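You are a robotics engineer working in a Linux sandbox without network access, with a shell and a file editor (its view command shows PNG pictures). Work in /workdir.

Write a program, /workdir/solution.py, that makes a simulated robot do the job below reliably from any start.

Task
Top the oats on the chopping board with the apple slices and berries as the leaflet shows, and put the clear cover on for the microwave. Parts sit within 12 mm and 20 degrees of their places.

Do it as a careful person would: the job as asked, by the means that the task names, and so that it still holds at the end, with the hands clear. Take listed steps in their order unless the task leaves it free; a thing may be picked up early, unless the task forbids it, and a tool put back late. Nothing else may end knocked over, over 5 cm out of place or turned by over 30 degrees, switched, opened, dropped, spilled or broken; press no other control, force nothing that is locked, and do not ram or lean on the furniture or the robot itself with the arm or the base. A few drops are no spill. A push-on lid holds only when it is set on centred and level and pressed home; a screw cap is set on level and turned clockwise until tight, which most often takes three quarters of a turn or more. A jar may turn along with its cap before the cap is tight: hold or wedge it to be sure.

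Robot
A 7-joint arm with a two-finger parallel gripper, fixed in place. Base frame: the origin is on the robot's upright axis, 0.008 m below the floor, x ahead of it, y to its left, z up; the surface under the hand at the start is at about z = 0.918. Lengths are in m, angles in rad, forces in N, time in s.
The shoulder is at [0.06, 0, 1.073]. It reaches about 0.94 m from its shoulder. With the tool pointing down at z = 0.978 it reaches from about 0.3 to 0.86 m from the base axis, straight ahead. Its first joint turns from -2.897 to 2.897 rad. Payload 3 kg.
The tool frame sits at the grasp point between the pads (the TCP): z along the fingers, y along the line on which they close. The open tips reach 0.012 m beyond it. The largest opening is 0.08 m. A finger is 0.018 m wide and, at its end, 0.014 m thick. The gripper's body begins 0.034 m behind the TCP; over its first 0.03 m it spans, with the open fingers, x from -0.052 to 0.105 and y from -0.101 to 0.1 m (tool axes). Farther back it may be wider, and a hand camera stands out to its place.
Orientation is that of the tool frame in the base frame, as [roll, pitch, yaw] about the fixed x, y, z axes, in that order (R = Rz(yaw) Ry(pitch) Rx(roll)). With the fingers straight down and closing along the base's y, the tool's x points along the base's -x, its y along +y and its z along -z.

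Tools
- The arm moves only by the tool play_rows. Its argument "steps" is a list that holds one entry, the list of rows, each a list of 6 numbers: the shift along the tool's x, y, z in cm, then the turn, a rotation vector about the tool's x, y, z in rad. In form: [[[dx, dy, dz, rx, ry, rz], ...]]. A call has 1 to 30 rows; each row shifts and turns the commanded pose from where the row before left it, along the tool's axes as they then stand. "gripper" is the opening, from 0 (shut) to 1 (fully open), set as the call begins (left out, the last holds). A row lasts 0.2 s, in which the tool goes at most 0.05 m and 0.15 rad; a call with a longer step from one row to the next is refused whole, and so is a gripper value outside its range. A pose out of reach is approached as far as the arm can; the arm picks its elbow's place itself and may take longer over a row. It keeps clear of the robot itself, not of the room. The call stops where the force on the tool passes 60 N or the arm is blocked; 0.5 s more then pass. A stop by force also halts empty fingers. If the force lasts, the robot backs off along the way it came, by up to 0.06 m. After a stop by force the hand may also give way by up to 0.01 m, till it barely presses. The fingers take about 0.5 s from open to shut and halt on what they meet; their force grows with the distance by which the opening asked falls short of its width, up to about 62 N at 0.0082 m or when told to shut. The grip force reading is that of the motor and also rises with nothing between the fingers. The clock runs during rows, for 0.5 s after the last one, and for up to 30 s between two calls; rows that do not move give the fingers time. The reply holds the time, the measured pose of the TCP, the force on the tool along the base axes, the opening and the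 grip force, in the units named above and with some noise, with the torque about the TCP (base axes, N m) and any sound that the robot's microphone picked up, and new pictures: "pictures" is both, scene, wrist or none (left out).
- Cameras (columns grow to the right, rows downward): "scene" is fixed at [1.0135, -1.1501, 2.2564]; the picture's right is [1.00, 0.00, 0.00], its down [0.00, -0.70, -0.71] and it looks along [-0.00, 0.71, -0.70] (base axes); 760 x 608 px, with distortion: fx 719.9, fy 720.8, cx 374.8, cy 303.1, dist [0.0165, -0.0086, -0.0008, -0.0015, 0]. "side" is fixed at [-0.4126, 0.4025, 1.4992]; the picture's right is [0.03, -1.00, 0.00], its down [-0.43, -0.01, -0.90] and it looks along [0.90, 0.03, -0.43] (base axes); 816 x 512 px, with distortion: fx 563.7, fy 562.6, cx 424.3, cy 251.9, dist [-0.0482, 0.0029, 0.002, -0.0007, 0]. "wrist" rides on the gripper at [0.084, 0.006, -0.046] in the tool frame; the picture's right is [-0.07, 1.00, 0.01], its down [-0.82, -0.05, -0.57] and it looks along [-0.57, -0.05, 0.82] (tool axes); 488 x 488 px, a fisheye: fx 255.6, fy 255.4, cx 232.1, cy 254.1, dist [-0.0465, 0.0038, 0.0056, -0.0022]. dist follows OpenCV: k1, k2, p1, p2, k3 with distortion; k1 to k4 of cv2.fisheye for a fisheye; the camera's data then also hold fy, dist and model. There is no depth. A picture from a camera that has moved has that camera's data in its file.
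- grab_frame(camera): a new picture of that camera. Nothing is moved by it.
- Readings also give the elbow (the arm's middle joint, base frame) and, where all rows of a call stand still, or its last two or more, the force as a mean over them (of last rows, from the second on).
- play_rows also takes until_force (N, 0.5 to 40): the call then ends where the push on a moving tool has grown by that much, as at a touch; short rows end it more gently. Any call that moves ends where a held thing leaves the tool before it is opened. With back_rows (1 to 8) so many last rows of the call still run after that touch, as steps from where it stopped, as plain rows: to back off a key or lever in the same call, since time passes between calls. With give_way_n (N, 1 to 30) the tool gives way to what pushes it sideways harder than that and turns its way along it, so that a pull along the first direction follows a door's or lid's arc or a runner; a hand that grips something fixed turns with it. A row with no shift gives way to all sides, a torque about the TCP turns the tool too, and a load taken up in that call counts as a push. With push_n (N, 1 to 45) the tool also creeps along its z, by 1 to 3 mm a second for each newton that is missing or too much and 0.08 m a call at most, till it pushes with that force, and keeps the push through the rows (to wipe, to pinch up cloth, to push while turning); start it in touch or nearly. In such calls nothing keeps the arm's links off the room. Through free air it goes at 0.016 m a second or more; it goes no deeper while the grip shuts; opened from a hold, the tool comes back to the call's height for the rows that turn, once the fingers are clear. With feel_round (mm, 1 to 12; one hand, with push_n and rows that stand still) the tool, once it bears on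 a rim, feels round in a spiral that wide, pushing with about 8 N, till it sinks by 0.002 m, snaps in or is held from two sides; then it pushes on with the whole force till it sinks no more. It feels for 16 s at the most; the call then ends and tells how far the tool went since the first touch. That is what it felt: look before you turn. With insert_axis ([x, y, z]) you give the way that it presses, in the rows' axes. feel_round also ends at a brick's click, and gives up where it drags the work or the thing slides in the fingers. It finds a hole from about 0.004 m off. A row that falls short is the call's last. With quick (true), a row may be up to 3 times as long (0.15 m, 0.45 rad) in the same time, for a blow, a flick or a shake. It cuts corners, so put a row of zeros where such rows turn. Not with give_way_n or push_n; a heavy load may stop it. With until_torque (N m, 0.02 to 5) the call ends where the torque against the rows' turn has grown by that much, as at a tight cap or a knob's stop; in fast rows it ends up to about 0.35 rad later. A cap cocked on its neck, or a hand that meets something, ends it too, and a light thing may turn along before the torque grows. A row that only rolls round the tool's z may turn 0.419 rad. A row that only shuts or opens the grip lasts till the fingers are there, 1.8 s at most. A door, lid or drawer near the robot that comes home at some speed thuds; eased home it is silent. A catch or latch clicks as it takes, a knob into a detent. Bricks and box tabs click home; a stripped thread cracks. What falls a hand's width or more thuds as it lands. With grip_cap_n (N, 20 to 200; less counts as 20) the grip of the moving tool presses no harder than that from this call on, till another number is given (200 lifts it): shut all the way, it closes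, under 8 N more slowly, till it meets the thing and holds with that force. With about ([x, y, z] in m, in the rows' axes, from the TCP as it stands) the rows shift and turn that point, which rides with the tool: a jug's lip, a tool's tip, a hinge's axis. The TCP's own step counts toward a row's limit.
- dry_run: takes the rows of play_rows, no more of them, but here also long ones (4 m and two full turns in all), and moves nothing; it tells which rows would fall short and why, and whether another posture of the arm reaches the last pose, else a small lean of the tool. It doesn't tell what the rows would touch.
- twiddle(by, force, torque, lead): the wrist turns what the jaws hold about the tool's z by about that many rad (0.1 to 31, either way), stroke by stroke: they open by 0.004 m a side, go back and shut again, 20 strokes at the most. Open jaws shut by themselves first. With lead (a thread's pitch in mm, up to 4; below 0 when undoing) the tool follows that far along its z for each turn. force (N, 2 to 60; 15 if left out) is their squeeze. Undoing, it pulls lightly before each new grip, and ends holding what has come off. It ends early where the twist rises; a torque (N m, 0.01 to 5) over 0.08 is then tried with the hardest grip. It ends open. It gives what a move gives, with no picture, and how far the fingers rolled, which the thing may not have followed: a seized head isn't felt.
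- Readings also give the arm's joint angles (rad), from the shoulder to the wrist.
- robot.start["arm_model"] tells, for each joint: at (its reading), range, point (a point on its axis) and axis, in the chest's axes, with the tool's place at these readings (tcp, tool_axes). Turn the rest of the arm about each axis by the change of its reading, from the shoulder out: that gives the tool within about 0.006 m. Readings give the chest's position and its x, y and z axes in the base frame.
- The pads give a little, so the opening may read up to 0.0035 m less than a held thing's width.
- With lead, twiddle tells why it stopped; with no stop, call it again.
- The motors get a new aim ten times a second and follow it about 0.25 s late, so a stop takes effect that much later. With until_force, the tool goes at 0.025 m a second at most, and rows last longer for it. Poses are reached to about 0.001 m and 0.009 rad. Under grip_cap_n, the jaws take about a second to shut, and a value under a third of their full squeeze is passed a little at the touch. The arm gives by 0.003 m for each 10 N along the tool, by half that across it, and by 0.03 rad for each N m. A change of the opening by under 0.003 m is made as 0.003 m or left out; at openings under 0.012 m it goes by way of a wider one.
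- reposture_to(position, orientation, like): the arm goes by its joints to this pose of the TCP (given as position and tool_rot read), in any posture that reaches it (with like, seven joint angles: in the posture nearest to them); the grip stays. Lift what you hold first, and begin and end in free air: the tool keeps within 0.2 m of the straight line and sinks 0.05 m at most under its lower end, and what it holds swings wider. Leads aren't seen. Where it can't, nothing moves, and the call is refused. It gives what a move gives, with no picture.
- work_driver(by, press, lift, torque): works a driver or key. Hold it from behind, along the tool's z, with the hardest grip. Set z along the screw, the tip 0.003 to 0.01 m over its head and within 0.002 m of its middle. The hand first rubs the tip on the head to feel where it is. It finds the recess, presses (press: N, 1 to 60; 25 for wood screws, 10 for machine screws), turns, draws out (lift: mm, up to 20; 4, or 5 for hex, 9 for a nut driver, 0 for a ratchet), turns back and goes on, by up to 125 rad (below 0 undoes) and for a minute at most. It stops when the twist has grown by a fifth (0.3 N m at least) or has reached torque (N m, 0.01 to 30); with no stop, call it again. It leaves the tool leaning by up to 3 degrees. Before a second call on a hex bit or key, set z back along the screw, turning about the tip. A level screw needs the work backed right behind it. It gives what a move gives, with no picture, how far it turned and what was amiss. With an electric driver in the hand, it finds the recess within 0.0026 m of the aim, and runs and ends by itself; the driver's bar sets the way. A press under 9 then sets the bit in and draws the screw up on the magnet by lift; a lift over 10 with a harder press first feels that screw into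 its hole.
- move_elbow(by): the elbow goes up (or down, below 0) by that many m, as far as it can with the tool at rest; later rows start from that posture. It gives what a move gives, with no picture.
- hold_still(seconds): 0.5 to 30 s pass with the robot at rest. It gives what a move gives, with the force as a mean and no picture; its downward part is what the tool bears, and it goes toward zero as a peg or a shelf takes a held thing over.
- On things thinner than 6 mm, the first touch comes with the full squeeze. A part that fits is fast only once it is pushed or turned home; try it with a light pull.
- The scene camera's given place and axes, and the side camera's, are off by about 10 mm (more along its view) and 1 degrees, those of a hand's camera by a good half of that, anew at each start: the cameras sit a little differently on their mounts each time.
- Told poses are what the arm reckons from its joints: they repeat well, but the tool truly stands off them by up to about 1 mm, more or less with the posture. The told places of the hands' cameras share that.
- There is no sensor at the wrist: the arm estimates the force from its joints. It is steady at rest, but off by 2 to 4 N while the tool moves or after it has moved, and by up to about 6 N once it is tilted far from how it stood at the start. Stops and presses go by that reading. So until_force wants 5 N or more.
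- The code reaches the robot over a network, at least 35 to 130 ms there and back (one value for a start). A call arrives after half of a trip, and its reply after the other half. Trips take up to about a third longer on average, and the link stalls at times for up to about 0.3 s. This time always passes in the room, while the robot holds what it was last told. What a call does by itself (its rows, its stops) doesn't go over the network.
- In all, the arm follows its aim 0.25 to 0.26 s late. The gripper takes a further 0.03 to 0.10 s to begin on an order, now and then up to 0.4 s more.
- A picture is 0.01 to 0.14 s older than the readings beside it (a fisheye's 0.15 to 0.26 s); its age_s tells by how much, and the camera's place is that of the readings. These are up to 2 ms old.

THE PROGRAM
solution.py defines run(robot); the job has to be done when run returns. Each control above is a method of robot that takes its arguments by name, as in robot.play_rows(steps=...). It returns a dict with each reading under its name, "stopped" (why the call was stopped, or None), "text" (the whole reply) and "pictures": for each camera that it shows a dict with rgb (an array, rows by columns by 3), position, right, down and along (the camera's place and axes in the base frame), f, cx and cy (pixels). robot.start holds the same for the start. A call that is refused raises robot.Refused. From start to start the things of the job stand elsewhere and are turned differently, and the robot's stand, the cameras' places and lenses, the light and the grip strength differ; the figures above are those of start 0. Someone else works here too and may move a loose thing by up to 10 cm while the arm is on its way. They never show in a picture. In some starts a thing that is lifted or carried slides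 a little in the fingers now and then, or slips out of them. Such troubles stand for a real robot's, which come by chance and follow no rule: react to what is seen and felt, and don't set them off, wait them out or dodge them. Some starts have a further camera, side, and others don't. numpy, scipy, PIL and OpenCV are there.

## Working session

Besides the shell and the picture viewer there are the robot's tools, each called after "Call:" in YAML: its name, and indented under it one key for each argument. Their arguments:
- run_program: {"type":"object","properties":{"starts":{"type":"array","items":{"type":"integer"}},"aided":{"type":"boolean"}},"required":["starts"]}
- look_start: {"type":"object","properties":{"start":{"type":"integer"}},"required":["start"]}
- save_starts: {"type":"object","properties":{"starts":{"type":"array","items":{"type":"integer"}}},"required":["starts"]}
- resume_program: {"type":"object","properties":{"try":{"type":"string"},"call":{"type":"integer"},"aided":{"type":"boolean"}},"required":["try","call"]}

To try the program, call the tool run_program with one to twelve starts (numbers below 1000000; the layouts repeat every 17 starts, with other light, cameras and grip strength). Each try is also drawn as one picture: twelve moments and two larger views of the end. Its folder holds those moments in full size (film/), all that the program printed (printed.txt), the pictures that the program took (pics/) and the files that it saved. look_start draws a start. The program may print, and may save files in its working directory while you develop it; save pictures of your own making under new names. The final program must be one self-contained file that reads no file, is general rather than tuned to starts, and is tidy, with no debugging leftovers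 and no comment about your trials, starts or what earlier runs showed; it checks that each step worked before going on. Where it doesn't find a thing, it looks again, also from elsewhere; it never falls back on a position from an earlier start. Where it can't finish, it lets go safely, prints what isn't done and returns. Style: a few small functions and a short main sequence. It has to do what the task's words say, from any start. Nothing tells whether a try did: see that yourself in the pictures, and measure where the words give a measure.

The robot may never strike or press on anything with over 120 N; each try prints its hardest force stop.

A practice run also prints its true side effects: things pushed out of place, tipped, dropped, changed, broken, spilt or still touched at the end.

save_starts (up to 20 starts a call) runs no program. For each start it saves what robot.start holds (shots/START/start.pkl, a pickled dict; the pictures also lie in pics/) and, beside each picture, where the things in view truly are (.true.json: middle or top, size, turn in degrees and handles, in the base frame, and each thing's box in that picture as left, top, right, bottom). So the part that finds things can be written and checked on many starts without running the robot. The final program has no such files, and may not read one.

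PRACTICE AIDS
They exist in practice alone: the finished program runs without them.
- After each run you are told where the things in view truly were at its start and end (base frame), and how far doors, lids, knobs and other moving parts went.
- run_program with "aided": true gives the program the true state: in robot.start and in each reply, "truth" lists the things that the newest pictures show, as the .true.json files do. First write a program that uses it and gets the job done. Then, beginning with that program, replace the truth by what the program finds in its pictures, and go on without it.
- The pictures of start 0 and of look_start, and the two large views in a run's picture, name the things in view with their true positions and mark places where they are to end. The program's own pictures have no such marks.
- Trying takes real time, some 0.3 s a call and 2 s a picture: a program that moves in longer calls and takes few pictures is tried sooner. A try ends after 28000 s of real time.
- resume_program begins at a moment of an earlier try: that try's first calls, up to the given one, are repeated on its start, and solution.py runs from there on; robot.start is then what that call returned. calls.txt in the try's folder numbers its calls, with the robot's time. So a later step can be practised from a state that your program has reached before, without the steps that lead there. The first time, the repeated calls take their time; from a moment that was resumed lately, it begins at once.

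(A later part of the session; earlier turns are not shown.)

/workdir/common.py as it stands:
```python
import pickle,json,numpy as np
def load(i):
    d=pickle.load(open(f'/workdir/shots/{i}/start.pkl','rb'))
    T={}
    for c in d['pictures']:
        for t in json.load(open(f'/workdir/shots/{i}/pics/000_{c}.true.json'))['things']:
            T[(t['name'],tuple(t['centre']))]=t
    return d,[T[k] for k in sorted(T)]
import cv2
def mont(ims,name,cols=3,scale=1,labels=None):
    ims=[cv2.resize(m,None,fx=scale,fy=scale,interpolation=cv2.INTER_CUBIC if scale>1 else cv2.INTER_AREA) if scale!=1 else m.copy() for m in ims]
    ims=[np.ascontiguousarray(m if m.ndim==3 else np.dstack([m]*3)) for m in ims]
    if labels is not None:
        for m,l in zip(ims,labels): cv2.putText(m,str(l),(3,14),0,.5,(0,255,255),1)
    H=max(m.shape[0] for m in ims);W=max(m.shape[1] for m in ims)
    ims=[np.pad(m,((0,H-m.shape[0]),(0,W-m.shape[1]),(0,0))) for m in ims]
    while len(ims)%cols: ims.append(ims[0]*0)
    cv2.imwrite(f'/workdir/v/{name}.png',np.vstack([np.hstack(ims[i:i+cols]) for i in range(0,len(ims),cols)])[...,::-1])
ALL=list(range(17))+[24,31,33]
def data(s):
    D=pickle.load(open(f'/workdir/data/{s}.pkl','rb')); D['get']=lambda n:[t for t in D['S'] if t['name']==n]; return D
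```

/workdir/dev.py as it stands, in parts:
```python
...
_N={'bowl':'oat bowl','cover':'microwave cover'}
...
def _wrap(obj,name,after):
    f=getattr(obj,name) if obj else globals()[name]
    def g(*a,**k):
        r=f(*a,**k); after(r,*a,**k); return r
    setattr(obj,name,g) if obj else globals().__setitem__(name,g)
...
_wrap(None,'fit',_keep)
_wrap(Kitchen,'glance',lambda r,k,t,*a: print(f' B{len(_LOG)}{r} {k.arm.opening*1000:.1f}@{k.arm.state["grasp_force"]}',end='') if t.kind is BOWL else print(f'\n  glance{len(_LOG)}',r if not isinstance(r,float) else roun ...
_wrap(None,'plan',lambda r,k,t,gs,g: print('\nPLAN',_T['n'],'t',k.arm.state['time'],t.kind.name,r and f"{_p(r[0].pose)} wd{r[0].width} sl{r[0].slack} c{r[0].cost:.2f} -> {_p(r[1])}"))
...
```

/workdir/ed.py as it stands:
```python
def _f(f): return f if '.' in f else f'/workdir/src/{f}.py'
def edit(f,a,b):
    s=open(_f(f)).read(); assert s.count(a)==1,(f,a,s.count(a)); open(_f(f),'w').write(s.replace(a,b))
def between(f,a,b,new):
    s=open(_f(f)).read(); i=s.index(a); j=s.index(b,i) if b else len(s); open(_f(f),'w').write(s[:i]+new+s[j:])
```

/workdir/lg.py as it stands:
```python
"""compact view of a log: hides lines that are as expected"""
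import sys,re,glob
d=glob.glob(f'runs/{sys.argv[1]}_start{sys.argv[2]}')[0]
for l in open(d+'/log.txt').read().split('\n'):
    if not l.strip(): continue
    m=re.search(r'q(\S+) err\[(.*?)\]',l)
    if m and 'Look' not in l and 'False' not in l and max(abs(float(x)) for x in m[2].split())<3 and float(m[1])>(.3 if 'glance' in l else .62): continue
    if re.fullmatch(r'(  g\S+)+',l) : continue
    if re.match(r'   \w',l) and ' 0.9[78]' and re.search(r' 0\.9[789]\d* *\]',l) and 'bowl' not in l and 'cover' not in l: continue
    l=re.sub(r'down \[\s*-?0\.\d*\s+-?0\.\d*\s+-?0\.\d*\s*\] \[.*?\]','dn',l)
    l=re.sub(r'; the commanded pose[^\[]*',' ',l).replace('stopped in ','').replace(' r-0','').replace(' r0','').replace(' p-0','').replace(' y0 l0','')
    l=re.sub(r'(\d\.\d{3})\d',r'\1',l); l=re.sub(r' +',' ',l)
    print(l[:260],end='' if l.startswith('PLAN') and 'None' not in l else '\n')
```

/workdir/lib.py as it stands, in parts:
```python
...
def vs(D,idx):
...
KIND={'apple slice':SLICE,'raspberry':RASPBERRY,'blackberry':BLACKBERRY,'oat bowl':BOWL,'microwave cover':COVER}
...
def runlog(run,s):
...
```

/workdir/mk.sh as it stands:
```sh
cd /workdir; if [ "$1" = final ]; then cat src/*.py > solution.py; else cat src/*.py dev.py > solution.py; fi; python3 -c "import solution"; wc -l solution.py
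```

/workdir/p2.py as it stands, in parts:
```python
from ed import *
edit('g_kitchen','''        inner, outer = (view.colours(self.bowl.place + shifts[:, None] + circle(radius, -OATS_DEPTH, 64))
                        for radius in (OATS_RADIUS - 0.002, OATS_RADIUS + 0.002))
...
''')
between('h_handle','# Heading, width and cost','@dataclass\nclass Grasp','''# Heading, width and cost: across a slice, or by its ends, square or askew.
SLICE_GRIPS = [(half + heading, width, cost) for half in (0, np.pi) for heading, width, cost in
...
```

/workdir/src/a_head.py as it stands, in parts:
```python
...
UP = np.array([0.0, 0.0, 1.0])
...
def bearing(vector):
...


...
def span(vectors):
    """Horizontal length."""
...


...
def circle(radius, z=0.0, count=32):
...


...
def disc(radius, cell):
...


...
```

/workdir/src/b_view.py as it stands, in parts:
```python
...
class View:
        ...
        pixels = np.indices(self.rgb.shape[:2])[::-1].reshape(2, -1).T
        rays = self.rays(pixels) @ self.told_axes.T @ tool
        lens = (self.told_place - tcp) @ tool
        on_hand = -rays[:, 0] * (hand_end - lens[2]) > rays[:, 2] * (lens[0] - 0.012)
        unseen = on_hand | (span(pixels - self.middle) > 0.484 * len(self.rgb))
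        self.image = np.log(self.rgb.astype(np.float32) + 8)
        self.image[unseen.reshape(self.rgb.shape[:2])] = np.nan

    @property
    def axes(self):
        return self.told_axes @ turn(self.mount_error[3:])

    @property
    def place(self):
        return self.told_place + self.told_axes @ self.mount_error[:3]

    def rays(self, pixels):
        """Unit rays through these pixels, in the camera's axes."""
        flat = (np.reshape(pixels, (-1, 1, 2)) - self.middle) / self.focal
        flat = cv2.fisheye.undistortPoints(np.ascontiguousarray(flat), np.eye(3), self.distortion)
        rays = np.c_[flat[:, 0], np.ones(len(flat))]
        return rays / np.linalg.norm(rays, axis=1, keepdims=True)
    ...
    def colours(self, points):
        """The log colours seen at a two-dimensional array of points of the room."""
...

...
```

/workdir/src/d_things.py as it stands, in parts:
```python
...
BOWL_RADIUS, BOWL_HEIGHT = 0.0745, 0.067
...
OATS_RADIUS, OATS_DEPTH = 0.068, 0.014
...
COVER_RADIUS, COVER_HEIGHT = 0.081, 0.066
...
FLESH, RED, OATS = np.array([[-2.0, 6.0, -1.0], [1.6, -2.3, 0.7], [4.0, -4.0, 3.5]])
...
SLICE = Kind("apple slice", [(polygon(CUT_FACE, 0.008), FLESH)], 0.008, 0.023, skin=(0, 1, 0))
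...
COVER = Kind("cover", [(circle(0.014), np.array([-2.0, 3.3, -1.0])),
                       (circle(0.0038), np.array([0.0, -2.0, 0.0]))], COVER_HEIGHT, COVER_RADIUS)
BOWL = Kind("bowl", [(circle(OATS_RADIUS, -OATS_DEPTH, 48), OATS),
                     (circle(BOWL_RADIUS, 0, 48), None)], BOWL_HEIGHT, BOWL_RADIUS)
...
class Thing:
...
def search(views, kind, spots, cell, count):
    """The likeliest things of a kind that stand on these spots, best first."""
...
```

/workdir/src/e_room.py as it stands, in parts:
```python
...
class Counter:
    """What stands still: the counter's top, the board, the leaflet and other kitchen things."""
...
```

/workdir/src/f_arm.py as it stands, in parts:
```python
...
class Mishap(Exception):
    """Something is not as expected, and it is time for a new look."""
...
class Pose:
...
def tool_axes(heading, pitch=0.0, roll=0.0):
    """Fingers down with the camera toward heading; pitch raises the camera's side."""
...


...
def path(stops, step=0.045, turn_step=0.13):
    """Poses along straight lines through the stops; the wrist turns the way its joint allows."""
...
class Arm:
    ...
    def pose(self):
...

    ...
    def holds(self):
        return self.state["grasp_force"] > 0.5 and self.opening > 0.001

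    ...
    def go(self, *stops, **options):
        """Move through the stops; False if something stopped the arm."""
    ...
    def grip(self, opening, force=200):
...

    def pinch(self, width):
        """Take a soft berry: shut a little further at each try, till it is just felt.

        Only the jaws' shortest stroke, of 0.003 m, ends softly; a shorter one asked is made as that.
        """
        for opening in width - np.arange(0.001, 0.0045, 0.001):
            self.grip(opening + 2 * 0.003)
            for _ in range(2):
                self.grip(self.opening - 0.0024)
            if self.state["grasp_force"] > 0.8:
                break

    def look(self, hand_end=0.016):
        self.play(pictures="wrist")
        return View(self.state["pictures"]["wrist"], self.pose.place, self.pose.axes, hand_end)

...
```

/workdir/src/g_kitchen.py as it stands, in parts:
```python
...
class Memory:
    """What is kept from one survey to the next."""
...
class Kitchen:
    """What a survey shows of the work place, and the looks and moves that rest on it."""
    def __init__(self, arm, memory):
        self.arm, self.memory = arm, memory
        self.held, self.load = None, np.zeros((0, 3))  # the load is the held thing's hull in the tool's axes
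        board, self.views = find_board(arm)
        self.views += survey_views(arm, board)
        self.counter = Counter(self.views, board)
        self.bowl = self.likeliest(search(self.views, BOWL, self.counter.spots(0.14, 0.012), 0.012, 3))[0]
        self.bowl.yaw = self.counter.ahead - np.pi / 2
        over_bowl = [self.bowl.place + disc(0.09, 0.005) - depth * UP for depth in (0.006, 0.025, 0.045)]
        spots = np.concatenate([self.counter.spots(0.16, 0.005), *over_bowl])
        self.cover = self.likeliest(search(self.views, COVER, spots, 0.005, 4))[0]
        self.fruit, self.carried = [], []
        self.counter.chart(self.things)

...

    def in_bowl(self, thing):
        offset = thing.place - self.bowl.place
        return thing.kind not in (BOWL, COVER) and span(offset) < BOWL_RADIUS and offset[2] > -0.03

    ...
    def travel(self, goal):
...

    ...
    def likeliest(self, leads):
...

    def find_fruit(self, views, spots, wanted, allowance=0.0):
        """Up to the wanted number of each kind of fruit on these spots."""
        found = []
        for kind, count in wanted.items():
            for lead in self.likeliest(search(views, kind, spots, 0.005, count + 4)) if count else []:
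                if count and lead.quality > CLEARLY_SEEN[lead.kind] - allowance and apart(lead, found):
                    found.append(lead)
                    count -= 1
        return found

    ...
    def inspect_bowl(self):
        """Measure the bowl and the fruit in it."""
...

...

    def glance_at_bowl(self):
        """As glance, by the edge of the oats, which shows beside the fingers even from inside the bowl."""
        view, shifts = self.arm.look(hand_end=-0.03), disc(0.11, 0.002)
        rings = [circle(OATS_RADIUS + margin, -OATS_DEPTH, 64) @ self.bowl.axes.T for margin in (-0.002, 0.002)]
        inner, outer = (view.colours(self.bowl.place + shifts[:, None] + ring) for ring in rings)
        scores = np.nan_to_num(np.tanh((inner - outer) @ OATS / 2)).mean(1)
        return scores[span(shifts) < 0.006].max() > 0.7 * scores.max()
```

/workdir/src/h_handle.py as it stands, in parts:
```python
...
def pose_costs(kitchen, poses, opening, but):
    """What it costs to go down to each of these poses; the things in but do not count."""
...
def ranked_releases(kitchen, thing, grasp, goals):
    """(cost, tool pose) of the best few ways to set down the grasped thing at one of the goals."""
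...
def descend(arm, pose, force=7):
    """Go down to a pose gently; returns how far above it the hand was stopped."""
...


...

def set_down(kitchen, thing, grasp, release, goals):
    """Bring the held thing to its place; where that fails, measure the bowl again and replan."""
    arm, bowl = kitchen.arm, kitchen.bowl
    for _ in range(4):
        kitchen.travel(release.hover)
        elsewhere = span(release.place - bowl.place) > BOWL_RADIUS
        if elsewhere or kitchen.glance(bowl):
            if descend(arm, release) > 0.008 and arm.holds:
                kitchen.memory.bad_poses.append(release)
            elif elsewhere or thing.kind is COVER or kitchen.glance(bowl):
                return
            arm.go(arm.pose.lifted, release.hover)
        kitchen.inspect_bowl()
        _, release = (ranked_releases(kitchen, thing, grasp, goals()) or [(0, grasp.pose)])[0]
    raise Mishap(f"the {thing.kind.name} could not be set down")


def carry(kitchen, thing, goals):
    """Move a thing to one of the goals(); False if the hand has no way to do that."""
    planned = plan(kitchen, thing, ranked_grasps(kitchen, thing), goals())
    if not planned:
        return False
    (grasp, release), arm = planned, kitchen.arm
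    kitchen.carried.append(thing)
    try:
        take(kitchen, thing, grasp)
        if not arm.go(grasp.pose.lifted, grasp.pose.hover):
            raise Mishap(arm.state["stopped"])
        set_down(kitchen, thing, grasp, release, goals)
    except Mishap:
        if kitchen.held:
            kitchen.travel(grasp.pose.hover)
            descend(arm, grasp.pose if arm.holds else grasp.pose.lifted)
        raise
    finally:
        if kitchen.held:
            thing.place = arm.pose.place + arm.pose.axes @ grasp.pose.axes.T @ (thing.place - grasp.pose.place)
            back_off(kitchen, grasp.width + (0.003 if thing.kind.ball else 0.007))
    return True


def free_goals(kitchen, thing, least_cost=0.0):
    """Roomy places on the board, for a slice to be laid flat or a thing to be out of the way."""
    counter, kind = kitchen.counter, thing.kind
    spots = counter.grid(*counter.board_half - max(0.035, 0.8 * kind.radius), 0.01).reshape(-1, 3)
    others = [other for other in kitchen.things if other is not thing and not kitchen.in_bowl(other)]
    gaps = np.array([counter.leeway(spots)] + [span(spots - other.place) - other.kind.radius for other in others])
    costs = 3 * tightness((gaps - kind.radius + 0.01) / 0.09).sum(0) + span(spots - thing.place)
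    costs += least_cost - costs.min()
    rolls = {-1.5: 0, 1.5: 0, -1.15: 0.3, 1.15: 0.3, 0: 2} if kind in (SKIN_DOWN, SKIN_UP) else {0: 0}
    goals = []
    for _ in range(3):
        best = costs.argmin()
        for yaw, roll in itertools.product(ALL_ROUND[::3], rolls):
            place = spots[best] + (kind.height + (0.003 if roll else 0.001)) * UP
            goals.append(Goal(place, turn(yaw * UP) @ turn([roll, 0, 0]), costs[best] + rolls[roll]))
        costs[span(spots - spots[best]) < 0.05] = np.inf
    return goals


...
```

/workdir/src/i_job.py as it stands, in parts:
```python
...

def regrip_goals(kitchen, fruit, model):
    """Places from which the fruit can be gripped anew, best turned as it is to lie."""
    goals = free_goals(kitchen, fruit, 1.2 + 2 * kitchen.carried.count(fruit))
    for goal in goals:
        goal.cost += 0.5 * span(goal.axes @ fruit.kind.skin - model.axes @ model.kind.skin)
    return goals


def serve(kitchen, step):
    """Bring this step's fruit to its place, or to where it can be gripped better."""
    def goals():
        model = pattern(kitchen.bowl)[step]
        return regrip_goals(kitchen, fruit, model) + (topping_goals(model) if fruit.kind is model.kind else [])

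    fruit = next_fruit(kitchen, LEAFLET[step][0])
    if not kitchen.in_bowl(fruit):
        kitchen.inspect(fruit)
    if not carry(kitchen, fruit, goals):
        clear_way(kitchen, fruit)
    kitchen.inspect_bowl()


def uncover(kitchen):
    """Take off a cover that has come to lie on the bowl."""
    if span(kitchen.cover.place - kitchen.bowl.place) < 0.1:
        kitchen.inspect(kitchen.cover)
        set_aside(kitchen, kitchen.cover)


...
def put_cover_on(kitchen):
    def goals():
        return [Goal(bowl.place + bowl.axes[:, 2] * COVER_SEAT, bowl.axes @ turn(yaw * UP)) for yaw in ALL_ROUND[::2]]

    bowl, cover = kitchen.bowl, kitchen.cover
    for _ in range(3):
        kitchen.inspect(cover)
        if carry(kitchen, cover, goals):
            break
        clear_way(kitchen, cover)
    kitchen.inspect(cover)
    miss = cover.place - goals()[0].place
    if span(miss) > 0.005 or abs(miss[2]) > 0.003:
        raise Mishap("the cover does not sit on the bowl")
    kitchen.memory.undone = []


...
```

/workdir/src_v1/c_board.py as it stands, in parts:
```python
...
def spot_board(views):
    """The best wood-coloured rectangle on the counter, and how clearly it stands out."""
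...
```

View /workdir/v/rel.png

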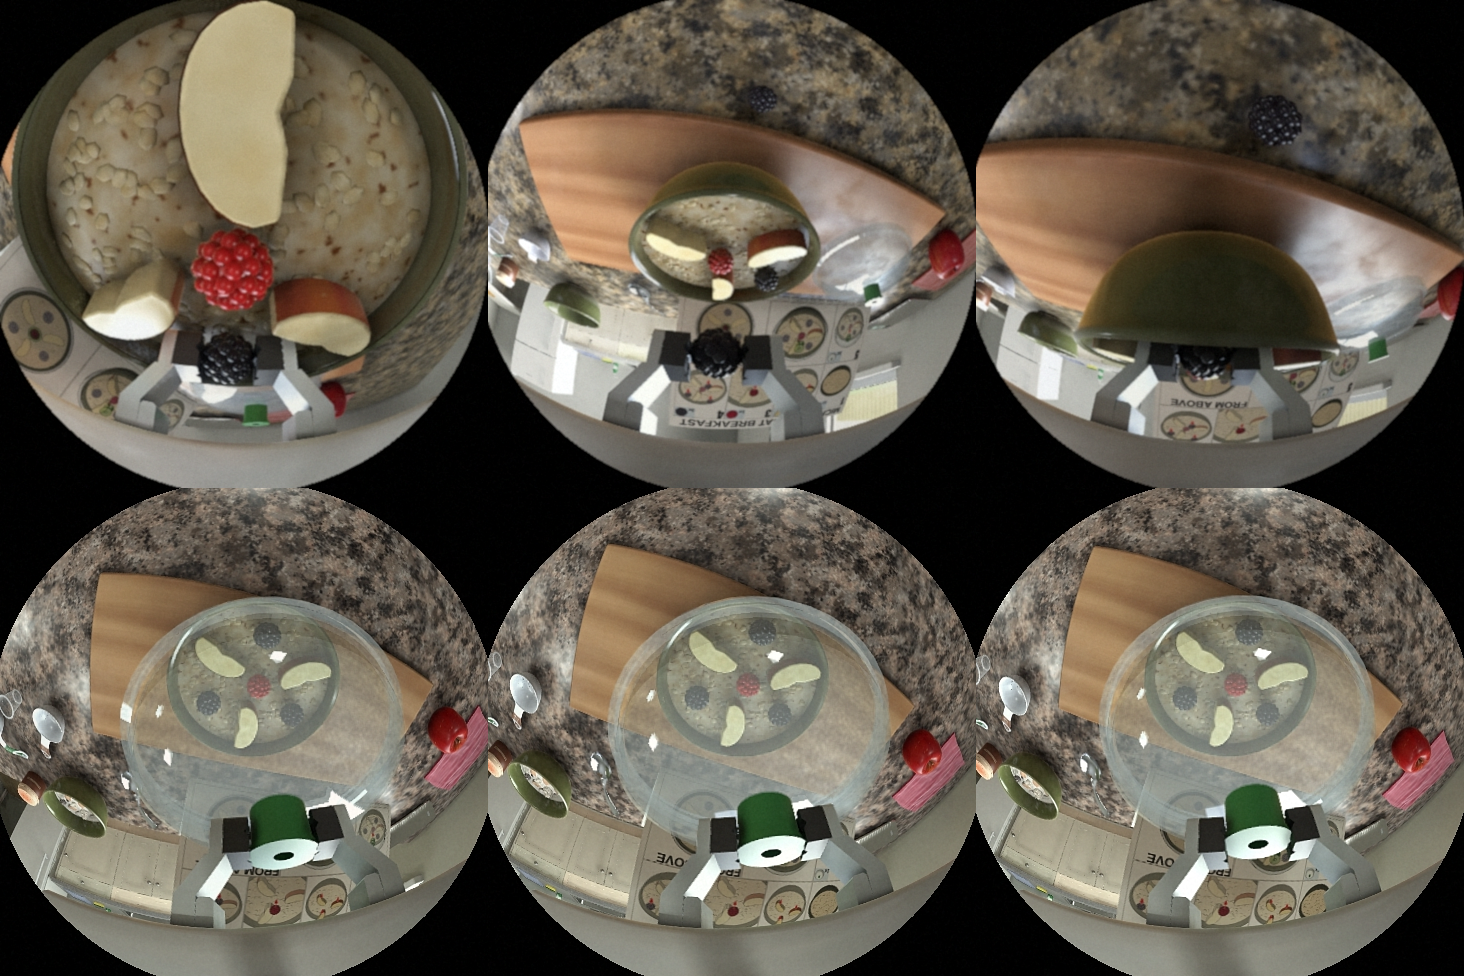

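```bash
cd /workdir
cat > p3.py <<'E'
from ed import *
between('g_kitchen','    def glance_at_bowl',None,'''    def glance_at_bowl(self, unclear=0.0):
        """As glance, by the edge of the oats; a match elsewhere has to be better than unclear."""
        view, bowl, shifts = self.arm.look(hand_end=-0.03), self.bowl, disc(0.11, 0.002)
        rings = [circle(OATS_RADIUS + margin, -OATS_DEPTH, 64) @ bowl.axes.T for margin in (-0.002, 0.002)]
        inner, outer = (view.colours(bowl.place + shifts[:, None] + ring) for ring in rings)
        scores = np.nan_to_num(np.tanh((inner - outer) @ OATS / 2)).mean(1)
        return scores[span(shifts) < 0.012].max() > 0.7 * scores.max() or scores.max() < unclear


''')
between('g_kitchen','        self.bowl = self.likeliest(','        self.fruit, self.carried','''        self.cover = self.find_cover()
        self.bowl = self.find_bowl()
''')
edit('g_kitchen','''    def in_bowl(self, thing):''','''    @property
    def covered(self):
        """Whether the cover stands so high that it must lie on the bowl."""
        return self.cover.place[2] - COVER_HEIGHT > self.counter.board[2] + 0.03

    def in_bowl(self, thing):''')
edit('g_kitchen','''    def find_fruit(self, views''','''    def find_cover(self):
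        raised = [self.counter.spots(0.02, 0.005) + rise * UP for rise in (0.02, 0.04, 0.06)]
        spots = np.concatenate([self.counter.spots(0.16, 0.005), *raised])
        return self.likeliest(search(self.views, COVER, spots, 0.005, 4))[0]

    def find_bowl(self):
        spots = self.counter.spots(0.14, 0.012)
        if self.covered:
            spots = self.cover.place * [1, 1, 0] + disc(0.03, 0.012) + self.counter.board * UP
        bowl = self.likeliest(search(self.views, BOWL, spots, 0.012, 3))[0]
        return replace(bowl, yaw=self.counter.ahead - np.pi / 2)

    def find_fruit(self, views''')
between('f_arm','        for opening in width - np.arange','    def look','''        if self.opening > width + 0.009:
            self.grip(width + 0.005)
        for _ in range(6):
            self.grip(self.opening - 0.0024)
            self.grip(self.opening - 0.0024)
            if self.state["grasp_force"] > 0.8 or self.opening < width - 0.004:
                break
            self.grip(self.opening + 0.005)

''')
edit('f_arm','["grasp_force"] > 0.5 and','["grasp_force"] > 0.35 and')
between('h_handle','def set_down','def carry','''def set_down(kitchen, thing, grasp, release, goals):
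    """Bring the held thing to its place; where that fails, measure the bowl again and replan."""
    arm, bowl, confirmed = kitchen.arm, kitchen.bowl, False
    for _ in range(3):
        kitchen.travel(release.hover)
        sure = confirmed or span(release.place - bowl.place) > BOWL_RADIUS
        if sure or kitchen.glance_at_bowl():
            if descend(arm, release) > 0.008 and arm.holds:
                kitchen.memory.bad_poses.append(release)
            elif sure or thing.kind is COVER or kitchen.glance_at_bowl(unclear=0.3):
                return
            arm.go(arm.pose.lifted, release.hover)
        before = bowl.place
        kitchen.inspect_bowl()
        confirmed = span(bowl.place - before) < 0.003
        _, release = (ranked_releases(kitchen, thing, grasp, goals()) or [(0, grasp.pose)])[0]
    raise Mishap(f"the {thing.kind.name} could not be set down")


''')
edit('h_handle','''    for _ in range(3):
        best = costs.argmin()''','''    for _ in range(6):
        best = costs.argmin()''')
between('i_job','def regrip_goals','def serve','''def regrip_goals(kitchen, fruit, model):
    """Places to take the fruit from anew; a slice should then be free for a grip across it."""
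    goals = free_goals(kitchen, fruit, 1.2 + 2 * kitchen.carried.count(fruit))
    if model.kind is SLICE:
        flat = [Thing(SLICE, goal.place, bearing(goal.axes @ fruit.kind.skin) - np.pi / 2) for goal in goals]
        poses = [Pose(each.place + 0.007 * UP, each.axes @ tool_axes(heading))
                 for each in (model, *flat) for heading in (0, np.pi)]
        at_model, *at_goals = np.minimum(pose_costs(kitchen, poses, 0.028, [fruit]), 2).reshape(-1, 2)
        for goal, costs in zip(goals, at_goals):
            goal.cost += (costs + at_model).min()
    return goals


''')
edit('i_job','''    if span(kitchen.cover.place - kitchen.bowl.place) < 0.1:''','''    if span(kitchen.cover.place - kitchen.bowl.place) < 0.12:''')
edit('i_job','if span(miss) > 0.005 or abs(miss[2]) > 0.003:','if span(miss) > 0.012 or abs(miss[2]) > 0.0025 or span(cover.lean) > 0.06:')
edit('dev.py',"_wrap(Kitchen,'glance',lambda r,k,t,*a: print(f' B{len(_LOG)}{r} {k.arm.opening*1000:.1f}@{k.arm.state[\"grasp_force\"]}',end='') if t.kind is BOWL else print(",
'''def _slid(k):
    t=k.held; c=[x for x in _T['truth'] if t and x['name']==_N.get(t.kind.name,t.kind.name)]
    if not c: return ''
    x=min(c,key=lambda x:np.linalg.norm(x['centre']-k.arm.pose.place)); d=((x['centre']-k.arm.pose.place)@k.arm.pose.axes-_T['in'])*1000
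    return f' SLID{d.round(0)}' if np.linalg.norm(d[[0,2]])>2.8 else ''
def _took(r,k,t,g): _T['in']=(t.place-(t.axes[:,2]*t.kind.height/2 if t.kind in (BOWL,COVER) else 0)-k.arm.pose.place)@k.arm.pose.axes
_wrap(None,'take',_took)
_wrap(Kitchen,'glance_at_bowl',lambda r,k,**a: print((f' B{len(_LOG)}False' if not r else ' B')+_slid(k),end=''))
_wrap(Kitchen,'glance',lambda r,k,t,*a: t.kind is BOWL or print(''')
E
python3 p3.py && sh mk.sh && cat > t16.py <<'E'
from lib import *
D=runlog('020',116)
for S in D['surveys'][1:5]:
    idx=list(range(S[0]-3,S[-1]+1)); V=vs(D,idx); k=Kitchen.__new__(Kitchen); k.memory=Memory([]); k.views=V; t=time.time()
    k.counter=Counter(V,spot_board(V[:3])[0]); k.cover=k.find_cover(); k.bowl=k.find_bowl()
    print(k.covered,k.cover.place,k.cover.quality,k.bowl.place,k.bowl.quality,time.time()-t)
E
python3 t16.py
```

```text
1337 solution.py
False [0.321 0.579 0.98 ] 0.7712386020749947 [0.439 0.42  0.981] 0.7772411498433505 11.190351247787476
True [0.445 0.427 1.04 ] 0.7597322905727033 [0.459 0.44  0.981] 0.21158617929600876 11.493281602859497
True [0.445 0.427 1.04 ] 0.769956699410199 [0.459 0.44  0.981] 0.23307816319856178 11.388732433319092
True [0.445 0.427 1.041] 0.7608333156235083 [0.459 0.44  0.982] 0.21585394331837504 11.312525033950806
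```

```bash
cd /workdir && cat > p4.py <<'E'
from ed import *
between('g_kitchen','    def find_bowl','    def find_fruit','''    def find_bowl(self):
        place = np.r_[self.cover.place[:2], self.counter.board[2] + BOWL_HEIGHT]
        if not self.covered:
            spots = self.counter.spots(0.14, 0.012)
            place = self.likeliest(search(self.views, BOWL, spots, 0.012, 3))[0].place
        return Thing(BOWL, place, self.counter.ahead - np.pi / 2)

''')
E
python3 p4.py && sh mk.sh
```

```text
1337 solution.py
```

Call:
run_program:
  starts: [113,116,118]
  aided: true

```text
start 113: the program ran to its end; ended at 1205 s after 712 calls; force stops 0; side effects: none; picture: runs/021_start113/film.png
truly, at the start (base frame, m): oat bowl middle [0.556, 0.438, 0.966], turned -34.0 degrees; apple slice middle [0.631, 0.541, 0.94], turned -6.0 degrees; blackberry middle [0.708, 0.399, 0.943], turned 70.0 degrees; apple slice middle [0.756, 0.441, 0.94], turned 136.0 degrees; blackberry middle [0.484, 0.326, 0.928], turned -41.0 degrees; apple slice middle [0.43, 0.419, 0.94], turned -29.0 degrees; blackberry middle [0.588, 0.283, 0.943], turned 29.0 degrees; raspberry middle [0.704, 0.271, 0.943], turned 86.0 degrees; microwave cover middle [0.444, 0.581, 0.965], turned -85.0 degrees; chopping board middle [0.568, 0.454, 0.925], turned -44.0 degrees; apple middle [0.278, 0.637, 0.95], turned -155.0 degrees
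truly, at the end (base frame, m): oat bowl middle [0.504, 0.422, 0.966], turned -35.0 degrees; apple slice middle [0.522, 0.386, 0.993], turned -64.0 degrees; blackberry middle [0.48, 0.386, 0.996], turned 51.0 degrees; apple slice middle [0.528, 0.455, 0.993], turned 55.0 degrees; blackberry middle [0.548, 0.419, 0.996], turned 73.0 degrees; apple slice middle [0.468, 0.425, 0.993], turned 174.0 degrees; blackberry middle [0.487, 0.462, 0.996], turned 54.0 degrees; raspberry middle [0.501, 0.423, 0.996], turned 178.0 degrees; microwave cover middle [0.505, 0.422, 1.023], turned -89.0 degrees; chopping board middle [0.568, 0.454, 0.925], turned -44.0 degrees; apple middle [0.278, 0.637, 0.95], turned -155.0 degrees; leaflet middle [0.643, 0.741, 1.048], turned -44.0 degrees
truly, parts that move: kitchen scale tare button slides from 0 (shut) to 2 (open) mm: -0 at the start, -0 to -0 on the way, -0 at the end
Looking again: the apple slice was not gripped. / Looking again: the blackberry was not gripped. / Looking again: the bowl is not where it was seen. / Looking again: the blackberry was not gripped. / Looking again: the blackberry was not gripped. / Looking again: the blackberry was not gripped. / The oats are topped and covered.

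start 116: the program ran to its end; ended at 903 s after 568 calls; force stops 0; side effects: none; picture: runs/021_start116/film.png
truly, at the start (base frame, m): oat bowl middle [0.474, 0.44, 0.947], turned -32.0 degrees; apple slice middle [0.29, 0.42, 0.909], turned 117.0 degrees; blackberry middle [0.564, 0.561, 0.911], turned -101.0 degrees; apple slice middle [0.626, 0.474, 0.908], turned -39.0 degrees; blackberry middle [0.663, 0.341, 0.911], turned -77.0 degrees; apple slice middle [0.485, 0.26, 0.908], turned 33.0 degrees; blackberry middle [0.468, 0.614, 0.911], turned 60.0 degrees; raspberry middle [0.434, 0.637, 0.911], turned -11.0 degrees; microwave cover middle [0.321, 0.58, 0.946], turned 180.0 degrees; apple middle [0.155, 0.628, 0.933], turned -55.0 degrees
truly, at the end (base frame, m): oat bowl middle [0.452, 0.412, 0.947], turned -32.0 degrees; apple slice middle [0.474, 0.448, 0.974], turned 58.0 degrees; blackberry middle [0.495, 0.412, 0.977], turned -148.0 degrees; apple slice middle [0.469, 0.38, 0.974], turned -62.0 degrees; blackberry middle [0.432, 0.452, 0.978], turned -50.0 degrees; apple slice middle [0.408, 0.413, 0.974], turned 177.0 degrees; blackberry middle [0.428, 0.376, 0.978], turned 87.0 degrees; raspberry middle [0.453, 0.409, 0.977], turned 53.0 degrees; microwave cover middle [0.452, 0.413, 1.005], turned 148.0 degrees; chopping board middle [0.436, 0.474, 0.907], turned -40.0 degrees; apple middle [0.155, 0.628, 0.933], turned -55.0 degrees; leaflet middle [0.49, 0.767, 1.037], turned -40.0 degrees
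truly, parts that move: kitchen scale tare button slides from 0 (shut) to 2 (open) mm: -0 at the start, -0 to -0 on the way, -0 at the end
Looking again: the blackberry was not gripped. / The oats are topped and covered.

start 118: the program ran to its end; ended at 631 s after 381 calls; force stops 0; side effects: none; picture: runs/021_start118/film.png
truly, at the start (base frame, m): oat bowl middle [0.454, 0.211, 0.939], turned -148.0 degrees; apple slice middle [0.417, 0.363, 0.928], turned 38.0 degrees; blackberry middle [0.596, 0.457, 0.932], turned -81.0 degrees; apple slice middle [0.597, 0.52, 0.914], turned 94.0 degrees; blackberry middle [0.526, 0.439, 0.932], turned 28.0 degrees; apple slice middle [0.747, 0.328, 0.915], turned -128.0 degrees; blackberry middle [0.533, 0.592, 0.917], turned 122.0 degrees; raspberry middle [0.62, 0.401, 0.931], turned -82.0 degrees; microwave cover middle [0.358, 0.496, 0.953], turned -83.0 degrees; apple middle [0.204, 0.657, 0.939], turned -164.0 degrees; pot holder middle [0.127, 0.818, 0.909], its own corners [[-0.016, 0.835, 0.91], [0.092, 0.681, 0.909], [0.262, 0.801, 0.909], [0.154, 0.954, 0.91]], 100% lying open; chopping board middle [0.48, 0.459, 0.913], turned -48.0 degrees
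truly, at the end (base frame, m): oat bowl middle [0.581, 0.237, 0.954], turned -153.0 degrees; apple slice middle [0.598, 0.199, 0.981], turned -61.0 degrees; blackberry middle [0.62, 0.237, 0.985], turned -157.0 degrees; apple slice middle [0.551, 0.234, 0.981], turned 156.0 degrees; blackberry middle [0.575, 0.274, 0.984], turned 75.0 degrees; apple slice middle [0.597, 0.271, 0.981], turned -124.0 degrees; blackberry middle [0.554, 0.198, 0.985], turned 129.0 degrees; raspberry middle [0.584, 0.227, 0.984], turned -114.0 degrees; microwave cover middle [0.578, 0.236, 1.012], turned -114.0 degrees; chopping board middle [0.48, 0.459, 0.913], turned -48.0 degrees; quarter-cup measure middle [0.828, 0.286, 0.917], turned 6.0 degrees; small plastic cup middle [0.82, 0.208, 0.924], turned -136.0 degrees; spoon middle [0.747, 0.516, 0.914], turned -142.0 degrees
truly, parts that move: kitchen scale tare button slides from 0 (shut) to 2 (open) mm: -0 at the start, -0 to -0 on the way, -0 at the end
The oats are topped and covered.
```

```bash
cd /workdir && python3 ev.py 021; python3 lg.py 021 118 | tail -22;  echo -----; python3 lg.py 021 113 | grep -v "^ \(apple\|black\|raspb\|cover\)" | cut -c1-330; echo ----; python3 lg.py 021 116 | grep -E "SLID|Look|STOP"
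```

```text
start113 OK  a2 a3 a2 r3 b2 b1 b1/t51 m1 | pinch 19.8@2.4 21.3@1.4 21.6@1.3 21.1@3.3 21.6@2.2 | aaaaaOarbbbbbbbbc stops 4 unreach 0
start116 OK  a3 a5 a3 r3 b1 b2 b2/t129 m1 | pinch 21.2@1.9 21.2@1.1 21.5@1.0 21.5@1.8 | Oaaaaabarrbbbbc stops 0 unreach 11
start118 FAIL a3 a5/179d/t180 a10/-21d r10/t51 b5 b14/t90 b4 m3 | pinch 20.0@1.3 21.6@3.4 21.3@4.6 21.3@1.4 | Oaaaaarbbbc stops 1 unreach 0
SURVEY 35 0.905 42 
 bowl [0.453 0.211 0.972] y212 l0 q0.74 
 cover [0.358 0.495 0.985] q0.89 
 raspb [0.620 0.400 0.930] q0.78 
 apple [0.598 0.519 0.913] y95 l0 q0.97 
 apple [0.416 0.362 0.927] y399 l0 q0.88 
 apple(skin) [0.746 0.329 0.913] y231 l0 q0.87 
 black [0.597 0.459 0.930] q0.92 
 black [0.533 0.593 0.916] q0.89 
 black [0.528 0.442 0.930] q0.88
PLAN 36 t 67.9 bowl [0.525 0.194 0.974] h-103 r-11 w54 wd0.004 sl0.018 c0.00 -> [0.641 0.219 0.988] h-103 r-11 w56 g22.0>21.8@0.0 B dn g0.0>4.7@67.4 g22.0>21.6@0.1
PLAN 67 t 141.3 apple slice [0.416 0.362 0.934] h-142 p-9 w-8 wd0.018 sl0.013 c0.08 -> [0.595 0.201 0.988] h125 p-9 w-76 dn g0.0>17.9@15.1 B dn B g25.0>25.0@0.0
PLAN 102 t 193.5 apple slice [0.741 0.332 0.926] h-37 p43 w117 wd0.046 sl0.013 c2.20 -> [0.390 0.662 0.942] h-45 p-23 w72 dn g0.0>44.2@16.5 dn g53.0>53.3@0.0
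PLAN 132 t 263.2 apple slice [0.385 0.665 0.934] h-130 w-14 wd0.018 sl0.013 c0.01 -> [0.589 0.271 0.988] h-115 w38 dn g0.0>17.7@18.5 B dn B g25.0>24.7@0.0
PLAN 166 t 311.8 apple slice [0.601 0.520 0.920] h-143 w-7 wd0.041 sl0.013 c1.65 -> [0.389 0.667 0.935] h-147 w-31 down [ 0.5 -0.5 -1.1] [-0.1, -0.7, 2.6] g0.0>39.5@17.3 dn g48.0>47.6@0.0
PLAN 197 t 364.5 apple slice [0.384 0.667 0.934] h-91 w25 wd0.018 sl0.013 c0.00 -> [0.531 0.230 0.988] h5 w159 dn g0.0>17.7@15.5 B dn B g25.0>24.7@0.0
PLAN 226 t 405.4 raspberry [0.622 0.397 0.934] h-60 w85 wd0.021 sl0.013 c0.22 -> [0.576 0.227 0.988] h-63 w93 dn g26.0>25.7@0.1 g23.3>22.9@0.0 g20.5>20.0@1.3 B dn B g24.0>23.9@0.2
PLAN 257 t 457.8 blackberry [0.596 0.457 0.934] h-105 w35 wd0.022 sl0.013 c0.00 -> [0.616 0.237 0.988] h-175 w-18 dn g27.0>27.0@0.0 g24.6>23.9@0.1 g21.5>21.6@3.4 B dn B g25.0>24.4@0.1
PLAN 288 t 504.5 blackberry [0.525 0.439 0.934] h-90 w47 wd0.022 sl0.013 c0.00 -> [0.546 0.270 0.988] h-55 w96 dn g27.0>26.5@0.0 g24.1>23.4@0.0 STOP 296 row 1: the held thing left the tool [0.525, 0.439, 0.934] [0.8, -0.2, 3.0] 0.021 4.6
 g21.0>21.3@4.6 B dn B g25.0>25.2@0.0
PLAN 323 t 554.0 blackberry [0.533 0.592 0.920] h-135 w-6 wd0.022 sl0.013 c0.04 -> [0.554 0.194 0.988] h-115 w44 dn g27.0>27.3@0.0 g24.9>24.2@0.1 g21.8>21.3@1.4 B dn B g25.0>25.5@0.1
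PLAN 357 t 599.8 cover [0.358 0.496 0.980] h-75 w46 wd0.028 sl0.02 c0.00 -> [0.572 0.234 1.038] h-101 w54 dn g0.0>25.7@20.4 B dn g35.0>34.6@0.1
-----
SURVEY 35 0.917 46 
 bowl [0.556 0.438 0.998] y326 l0 q0.89 
PLAN 42 t 98.0 apple slice [0.758 0.443 0.949 ] h-133 p-17 w14 wd0.046 sl0.013 c0.35 -> [0.759 0.330 0.95 ] h-135 p-17 w20 dn g0.0>44.2@16.3 dn g53.0>53.2@0.1
PLAN 69 t 144.9 apple slice [0.757 0.329 0.946] h-47 w108 wd0.018 sl0.013 c0.13 -> [0.579 0.472 1.000] h-124 w14 down [-0.1 0.1 -1.1] [1.4, 2.2, 0.8] g0.0>0.0@27.5 g31.0>31.0@0.0Looking again: the apple slice was not gripped.
SURVEY 113 0.917 46 
 bowl [0.556 0.438 0.998] y326 l0 q0.89 
PLAN 120 t 251.6 apple slice [0.672 0.365 0.946] h-43 p-9 w106 wd0.018 sl0.013 c0.09 -> [0.578 0.471 1.000] h-124 p-9 w14 dn g0.0>17.6@15.9 B dn B g25.0>24.6@0.2
PLAN 151 t 296.8 apple slice [0.427 0.420 0.952] h151 p-17 w-78 wd0.018 sl0.013 c0.53 -> [0.518 0.440 1.006] h-4 p-17 w132 dn g0.0>17.6@16.8 B dn B g25.0>24.4@0.0
PLAN 184 t 347.4 apple slice None
PLAN 185 t 347.4 bowl [0.617 0.397 1.000] h-124 r-11 w21 wd0.004 sl0.018 c0.00 -> [0.561 0.380 1.000] h-124 r-11 w19 g22.0>21.6@0.0 B dn g0.0>5.5@56.0 g22.0>21.6@0.1
PLAN 222 t 405.2 apple slice [0.633 0.540 0.953] h-7 p9 w129 wd0.018 sl0.013 c1.69 -> [0.522 0.383 1.007] h-65 p9 w75 dn g0.0>17.6@16.9 B down [ 0.3 1.1 -0.3] [0.7, 1.0, -2.3] B g25.0>24.4@0.2
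PLAN 251 t 446.5 raspberry [0.705 0.274 0.946] h-105 w52 wd0.021 sl0.013 c0.22 -> [0.497 0.423 1.000] h-13 w123 dn g26.0>25.5@0.0 g23.1>22.4@0.0 g20.0>19.8@2.4 B dn B g24.0>24.0@0.1
PLAN 282 t 502.9 blackberry [0.588 0.283 0.946] h-90 w62 wd0.022 sl0.013 c0.00 -> [0.485 0.462 1.000] h-65 w68 dn g27.0>26.8@0.1 g24.4>24.0@0.0 g21.6>21.3@1.4 B dn B g25.0>25.3@0.0
PLAN 313 t 545.9 blackberry [0.708 0.399 0.946] h-105 w43 wd0.022 sl0.013 c0.05 -> [0.479 0.386 1.000] h-125 w12 dn g27.0>27.3@0.0 g24.9>24.2@0.0 g21.8>21.6@1.3 B dn B g25.0>24.6@0.1
PLAN 347 t 591.6 blackberry [0.483 0.321 0.934] h-105 p-9 w38 wd0.022 sl0.013 c0.97 -> [0.544 0.418 1.002] h175 p-9 w-46 STOP 354 row 1: the force on the tool changed by as much as was asked [0.483, 0.322, 0.948] [0.8, -0.6, 2.2] 0.034 0.1
 down [ 0.7 0.7 13.7] [0.8, -0.6, 2.2] g35.0>34.5@0.1Looking again: the blackberry was not gripped.
SURVEY 392 0.917 46 
 bowl [0.505 0.422 0.998] y325 l0 q0.76 
PLAN 400 t 685.5 blackberry [0.482 0.323 0.937] h45 p43 w188 wd0.022 sl0.013 c0.95 -> [0.551 0.417 1.005] h160 p43 w-60 dn g27.0>26.6@0.1 g24.2>23.5@0.1 STOP 410 row 1: the held thing left the tool [0.482, 0.323, 0.937] [0.6, 1.0, 1.8] 0.021 3.3
 g21.1>21.1@3.3 B down [-68.3 -87.9 12. ] [1.0, 2.0, 1.1]
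 m141 bowl [0.583 0.339 0.991] y0 l21 q0.23 err[ 73. -72.4 -6.2] tilt0 dn g25.0>25.3@0.0Looking again: the bowl is not where it was seen.
SURVEY 481 0.917 46 
 bowl [0.504 0.422 0.998] y325 l0 q0.79 
PLAN 491 t 828.6 blackberry [0.482 0.323 0.935] h45 p52 w188 wd0.022 sl0.013 c0.79 -> [0.550 0.417 1.003] h145 p52 w-75 down [-12.2 -14.1 33.6] [-0.3, 0.0, 0.6] g35.0>35.2@0.0Looking again: the blackberry was not gripped.
SURVEY 537 0.917 46 
 bowl [0.504 0.421 0.998] y325 l0 q0.76 
PLAN 545 t 932.4 blackberry [0.482 0.324 0.935] h30 p52 w172 wd0.022 sl0.013 c0.95 -> [0.550 0.416 1.003] h145 p52 w-75 down [-27.8 -16.1 44.9] [-0.9, 1.0, 0.5] g35.0>35.2@0.0Looking again: the blackberry was not gripped.
SURVEY 591 0.917 46 
 bowl [0.504 0.422 0.998] y325 l0 q0.73 
PLAN 601 t 1031.2 blackberry [0.483 0.321 0.934] h-105 p-9 w38 wd0.022 sl0.013 c1.89 -> [0.544 0.418 1.002] h175 p-9 w-46 STOP 608 row 1: the force on the tool changed by as much as was asked [0.483, 0.321, 0.948] [0.0, -2.0, 1.1] 0.035 0.1
 down [-0.1 -0. 14.7] [0.0, -2.0, 1.1] g35.0>35.2@0.1Looking again: the blackberry was not gripped.
SURVEY 646 0.917 46 
 bowl [0.504 0.422 0.998] y325 l0 q0.74 
PLAN 654 t 1125.9 blackberry [0.485 0.328 0.938] h-120 p-26 w22 wd0.022 sl0.013 c1.89 -> [0.546 0.418 1.006] h-5 p-26 w134 STOP 661 row 1: the force on the tool changed by as much as was asked [0.484, 0.328, 0.939] [0.8, 0.8, 0.3] 0.035 0.1
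 dn g27.0>27.3@0.2 g24.9>24.2@0.0 g21.8>21.6@2.2 B dn B g25.0>24.6@0.1
PLAN 688 t 1174.5 cover [0.444 0.581 0.992] h-75 w48 wd0.028 sl0.02 c0.00 -> [0.504 0.422 1.050] h-80 w56 dn g0.0>25.7@16.8 B dn g35.0>34.8@0.0
----
PLAN 262 t 423.1 apple slice [0.612 0.427 0.929] h46 w188 wd0.018 sl0.013 c0.06 -> [0.471 0.375 0.983] h-62 w76 dn g0.0>17.7@17.1 B SLID[-3. -1. 1.] dn B SLID[-5. 0. 1.] g25.0>24.6@0.0
PLAN 399 t 631.5 blackberry [0.469 0.615 0.915] h-120 w4 wd0.022 sl0.013 c0.30 -> [0.429 0.375 0.983] h-122 w12 dn g27.0>27.3@0.0 g24.9>24.4@0.0 g22.0>21.2@0.0 g26.2>26.4@0.1 g24.0>23.2@0.0 g20.8>20.3@0.1 g25.3>25.2@0.1 g22.8>22.3@0.1 g19.9>19.4@0.0 g24.4>24.4@0.0 g22.0>21.2@0.0 g18.8>18.3@0.1 g23.3>23.2@0.0 g20.8>20.3@0.0 g17.9>17.4@0.1 g35.0>35.4@0.0Looking again: th
```

```bash
cd /workdir && cat > t17.py <<'E'
from lib import *
import os
D=runlog('021',118); n=len(D['L']); ims=[]
for i in range(n-9,n):
    print(i,D['L'][i]['tag'][-1:],[(t['name'][:3],(np.array(t['centre'])*1000).round().astype(int).tolist(),t['yaw'],t.get('tilt')) for t in D['L'][i]['truth'] if t['name'] in KIND and (i in (n-4,n-3) or t['name'][0] in 'om')],D['L'][i]['p'])
ims=[D['L'][i]['pic']['rgb'] for i in (n-9,n-4,n-2)]
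D=runlog('021',113)
for i,l in enumerate(D['L']):
    if 'take' in l['tag'] and l['n']>340 and l['n']<600: print(i,l['n'],l['p'],[(t['name'],t['centre']) for t in l['truth'] if t['name']=='blackberry' and t['centre'][2]<.95]); ims.append(l['pic']['rgb'])
if os.path.exists('v/rel.png'): os.remove('v/rel.png')
mont(ims[:6],'rel',3,1)
E
python3 t17.py; sed -n '410,420p;494,500p' runs/021_start113/calls.txt | cut -c1-250; grep -A3 "PLAN 357" runs/021_start118/log.txt
```

```text
100 ['look_round'] [('oat', [572, 234, 954], -145.0, 0), ('mic', [358, 496, 953], -83.0, 0)] [0.57  0.335 1.084]
101 ['look_round'] [('oat', [572, 234, 954], -145.0, 0), ('mic', [358, 496, 953], -83.0, 0)] [0.41  0.547 1.083]
102 ['look_round'] [('oat', [572, 234, 954], -145.0, 0), ('mic', [358, 496, 953], -83.0, 0)] [0.315 0.612 1.083]
103 ['look_round'] [('oat', [572, 234, 954], -145.0, 0), ('mic', [358, 496, 953], -83.0, 0)] [0.28  0.523 1.083]
104 ['glance'] [('oat', [572, 234, 954], -145.0, 0), ('mic', [358, 496, 953], -83.0, 0)] [0.358 0.496 1.066]
105 ['glance_at_bowl'] [('oat', [572, 234, 954], -145.0, 0), ('app', [596, 200, 981], -55.0, 0), ('bla', [616, 238, 985], -151.0, 0), ('app', [531, 231, 981], -175.0, 0), ('bla', [547, 271, 985], 63.0, 0), ('app', [589, 272, 981], -115.0, 180), ('bla', [554, 193, 985], 142.0, 0), ('ras', [575, 231, 984], -85.0, 0), ('mic', [571, 234, 1096], -109.0, 0)] [0.571 0.234 1.123]
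106 ['look_round'] [('oat', [581, 237, 954], -153.0, 0), ('app', [598, 199, 981], -61.0, 0), ('bla', [620, 237, 985], -157.0, 0), ('app', [551, 234, 981], 156.0, 0), ('bla', [575, 274, 984], 75.0, 90), ('app', [597, 271, 981], -124.0, 180), ('bla', [554, 198, 985], 129.0, 0), ('ras', [584, 227, 984], -114.0, 51), ('mic', [578, 236, 1012], -114.0, 0)] [0.625 0.287 1.141]
107 ['look_round'] [('oat', [581, 237, 954], -153.0, 0), ('mic', [578, 236, 1012], -114.0, 0)] [0.564 0.359 1.141]
108 ['look_round'] [('oat', [581, 237, 954], -153.0, 0), ('mic', [578, 236, 1012], -114.0, 0)] [0.531 0.27  1.142]
115 352 [0.48  0.313 1.019] [('blackberry', [0.484, 0.326, 0.928])]
136 405 [0.451 0.292 1.004] [('blackberry', [0.484, 0.326, 0.928])]
161 496 [0.446 0.288 0.996] [('blackberry', [0.484, 0.326, 0.928])]
182 550 [0.438 0.299 0.997] [('blackberry', [0.484, 0.326, 0.928])]
410 703.9 s play_rows
411 704.7 s play_rows
412 706.4 s play_rows
413 707.2 s play_rows
414 710.5 s play_rows
415 711.2 s play_rows
416 712.0 s play_rows
417 712.7 s play_rows
418 713.5 s play_rows
419 714.2 s play_rows
420 715.1 s play_rows
494 838.0 s play_rows
495 839.3 s play_rows
496 840.1 s play_rows
497 844.8 s play_rows
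498 845.8 s play_rows
499 846.5 s play_rows
500 847.3 s play_rows
PLAN 357 t 599.8 cover [0.3583 0.496  0.9807] h-75 p-0 r0 w46 wd0.028 sl0.02 c0.00 -> [0.5723 0.2342 1.0387] h-101 p-0 r-0 w54
  g48.0>48.4@0.1
  glance105 True cover [0.3578 0.4961 0.9857] y0 l0 q0.79 err[-0.2  0.1 -0.3] tilt0 grip 0.0484 0.1
  down [-0.3  0.1  0.1] [0.8, -0.9, 2.4]  g0.0>25.7@20.4 B  down [0.6 0.1 0.4] [-1.1, -0.8, -0.4]  g35.0>34.6@0.1
```

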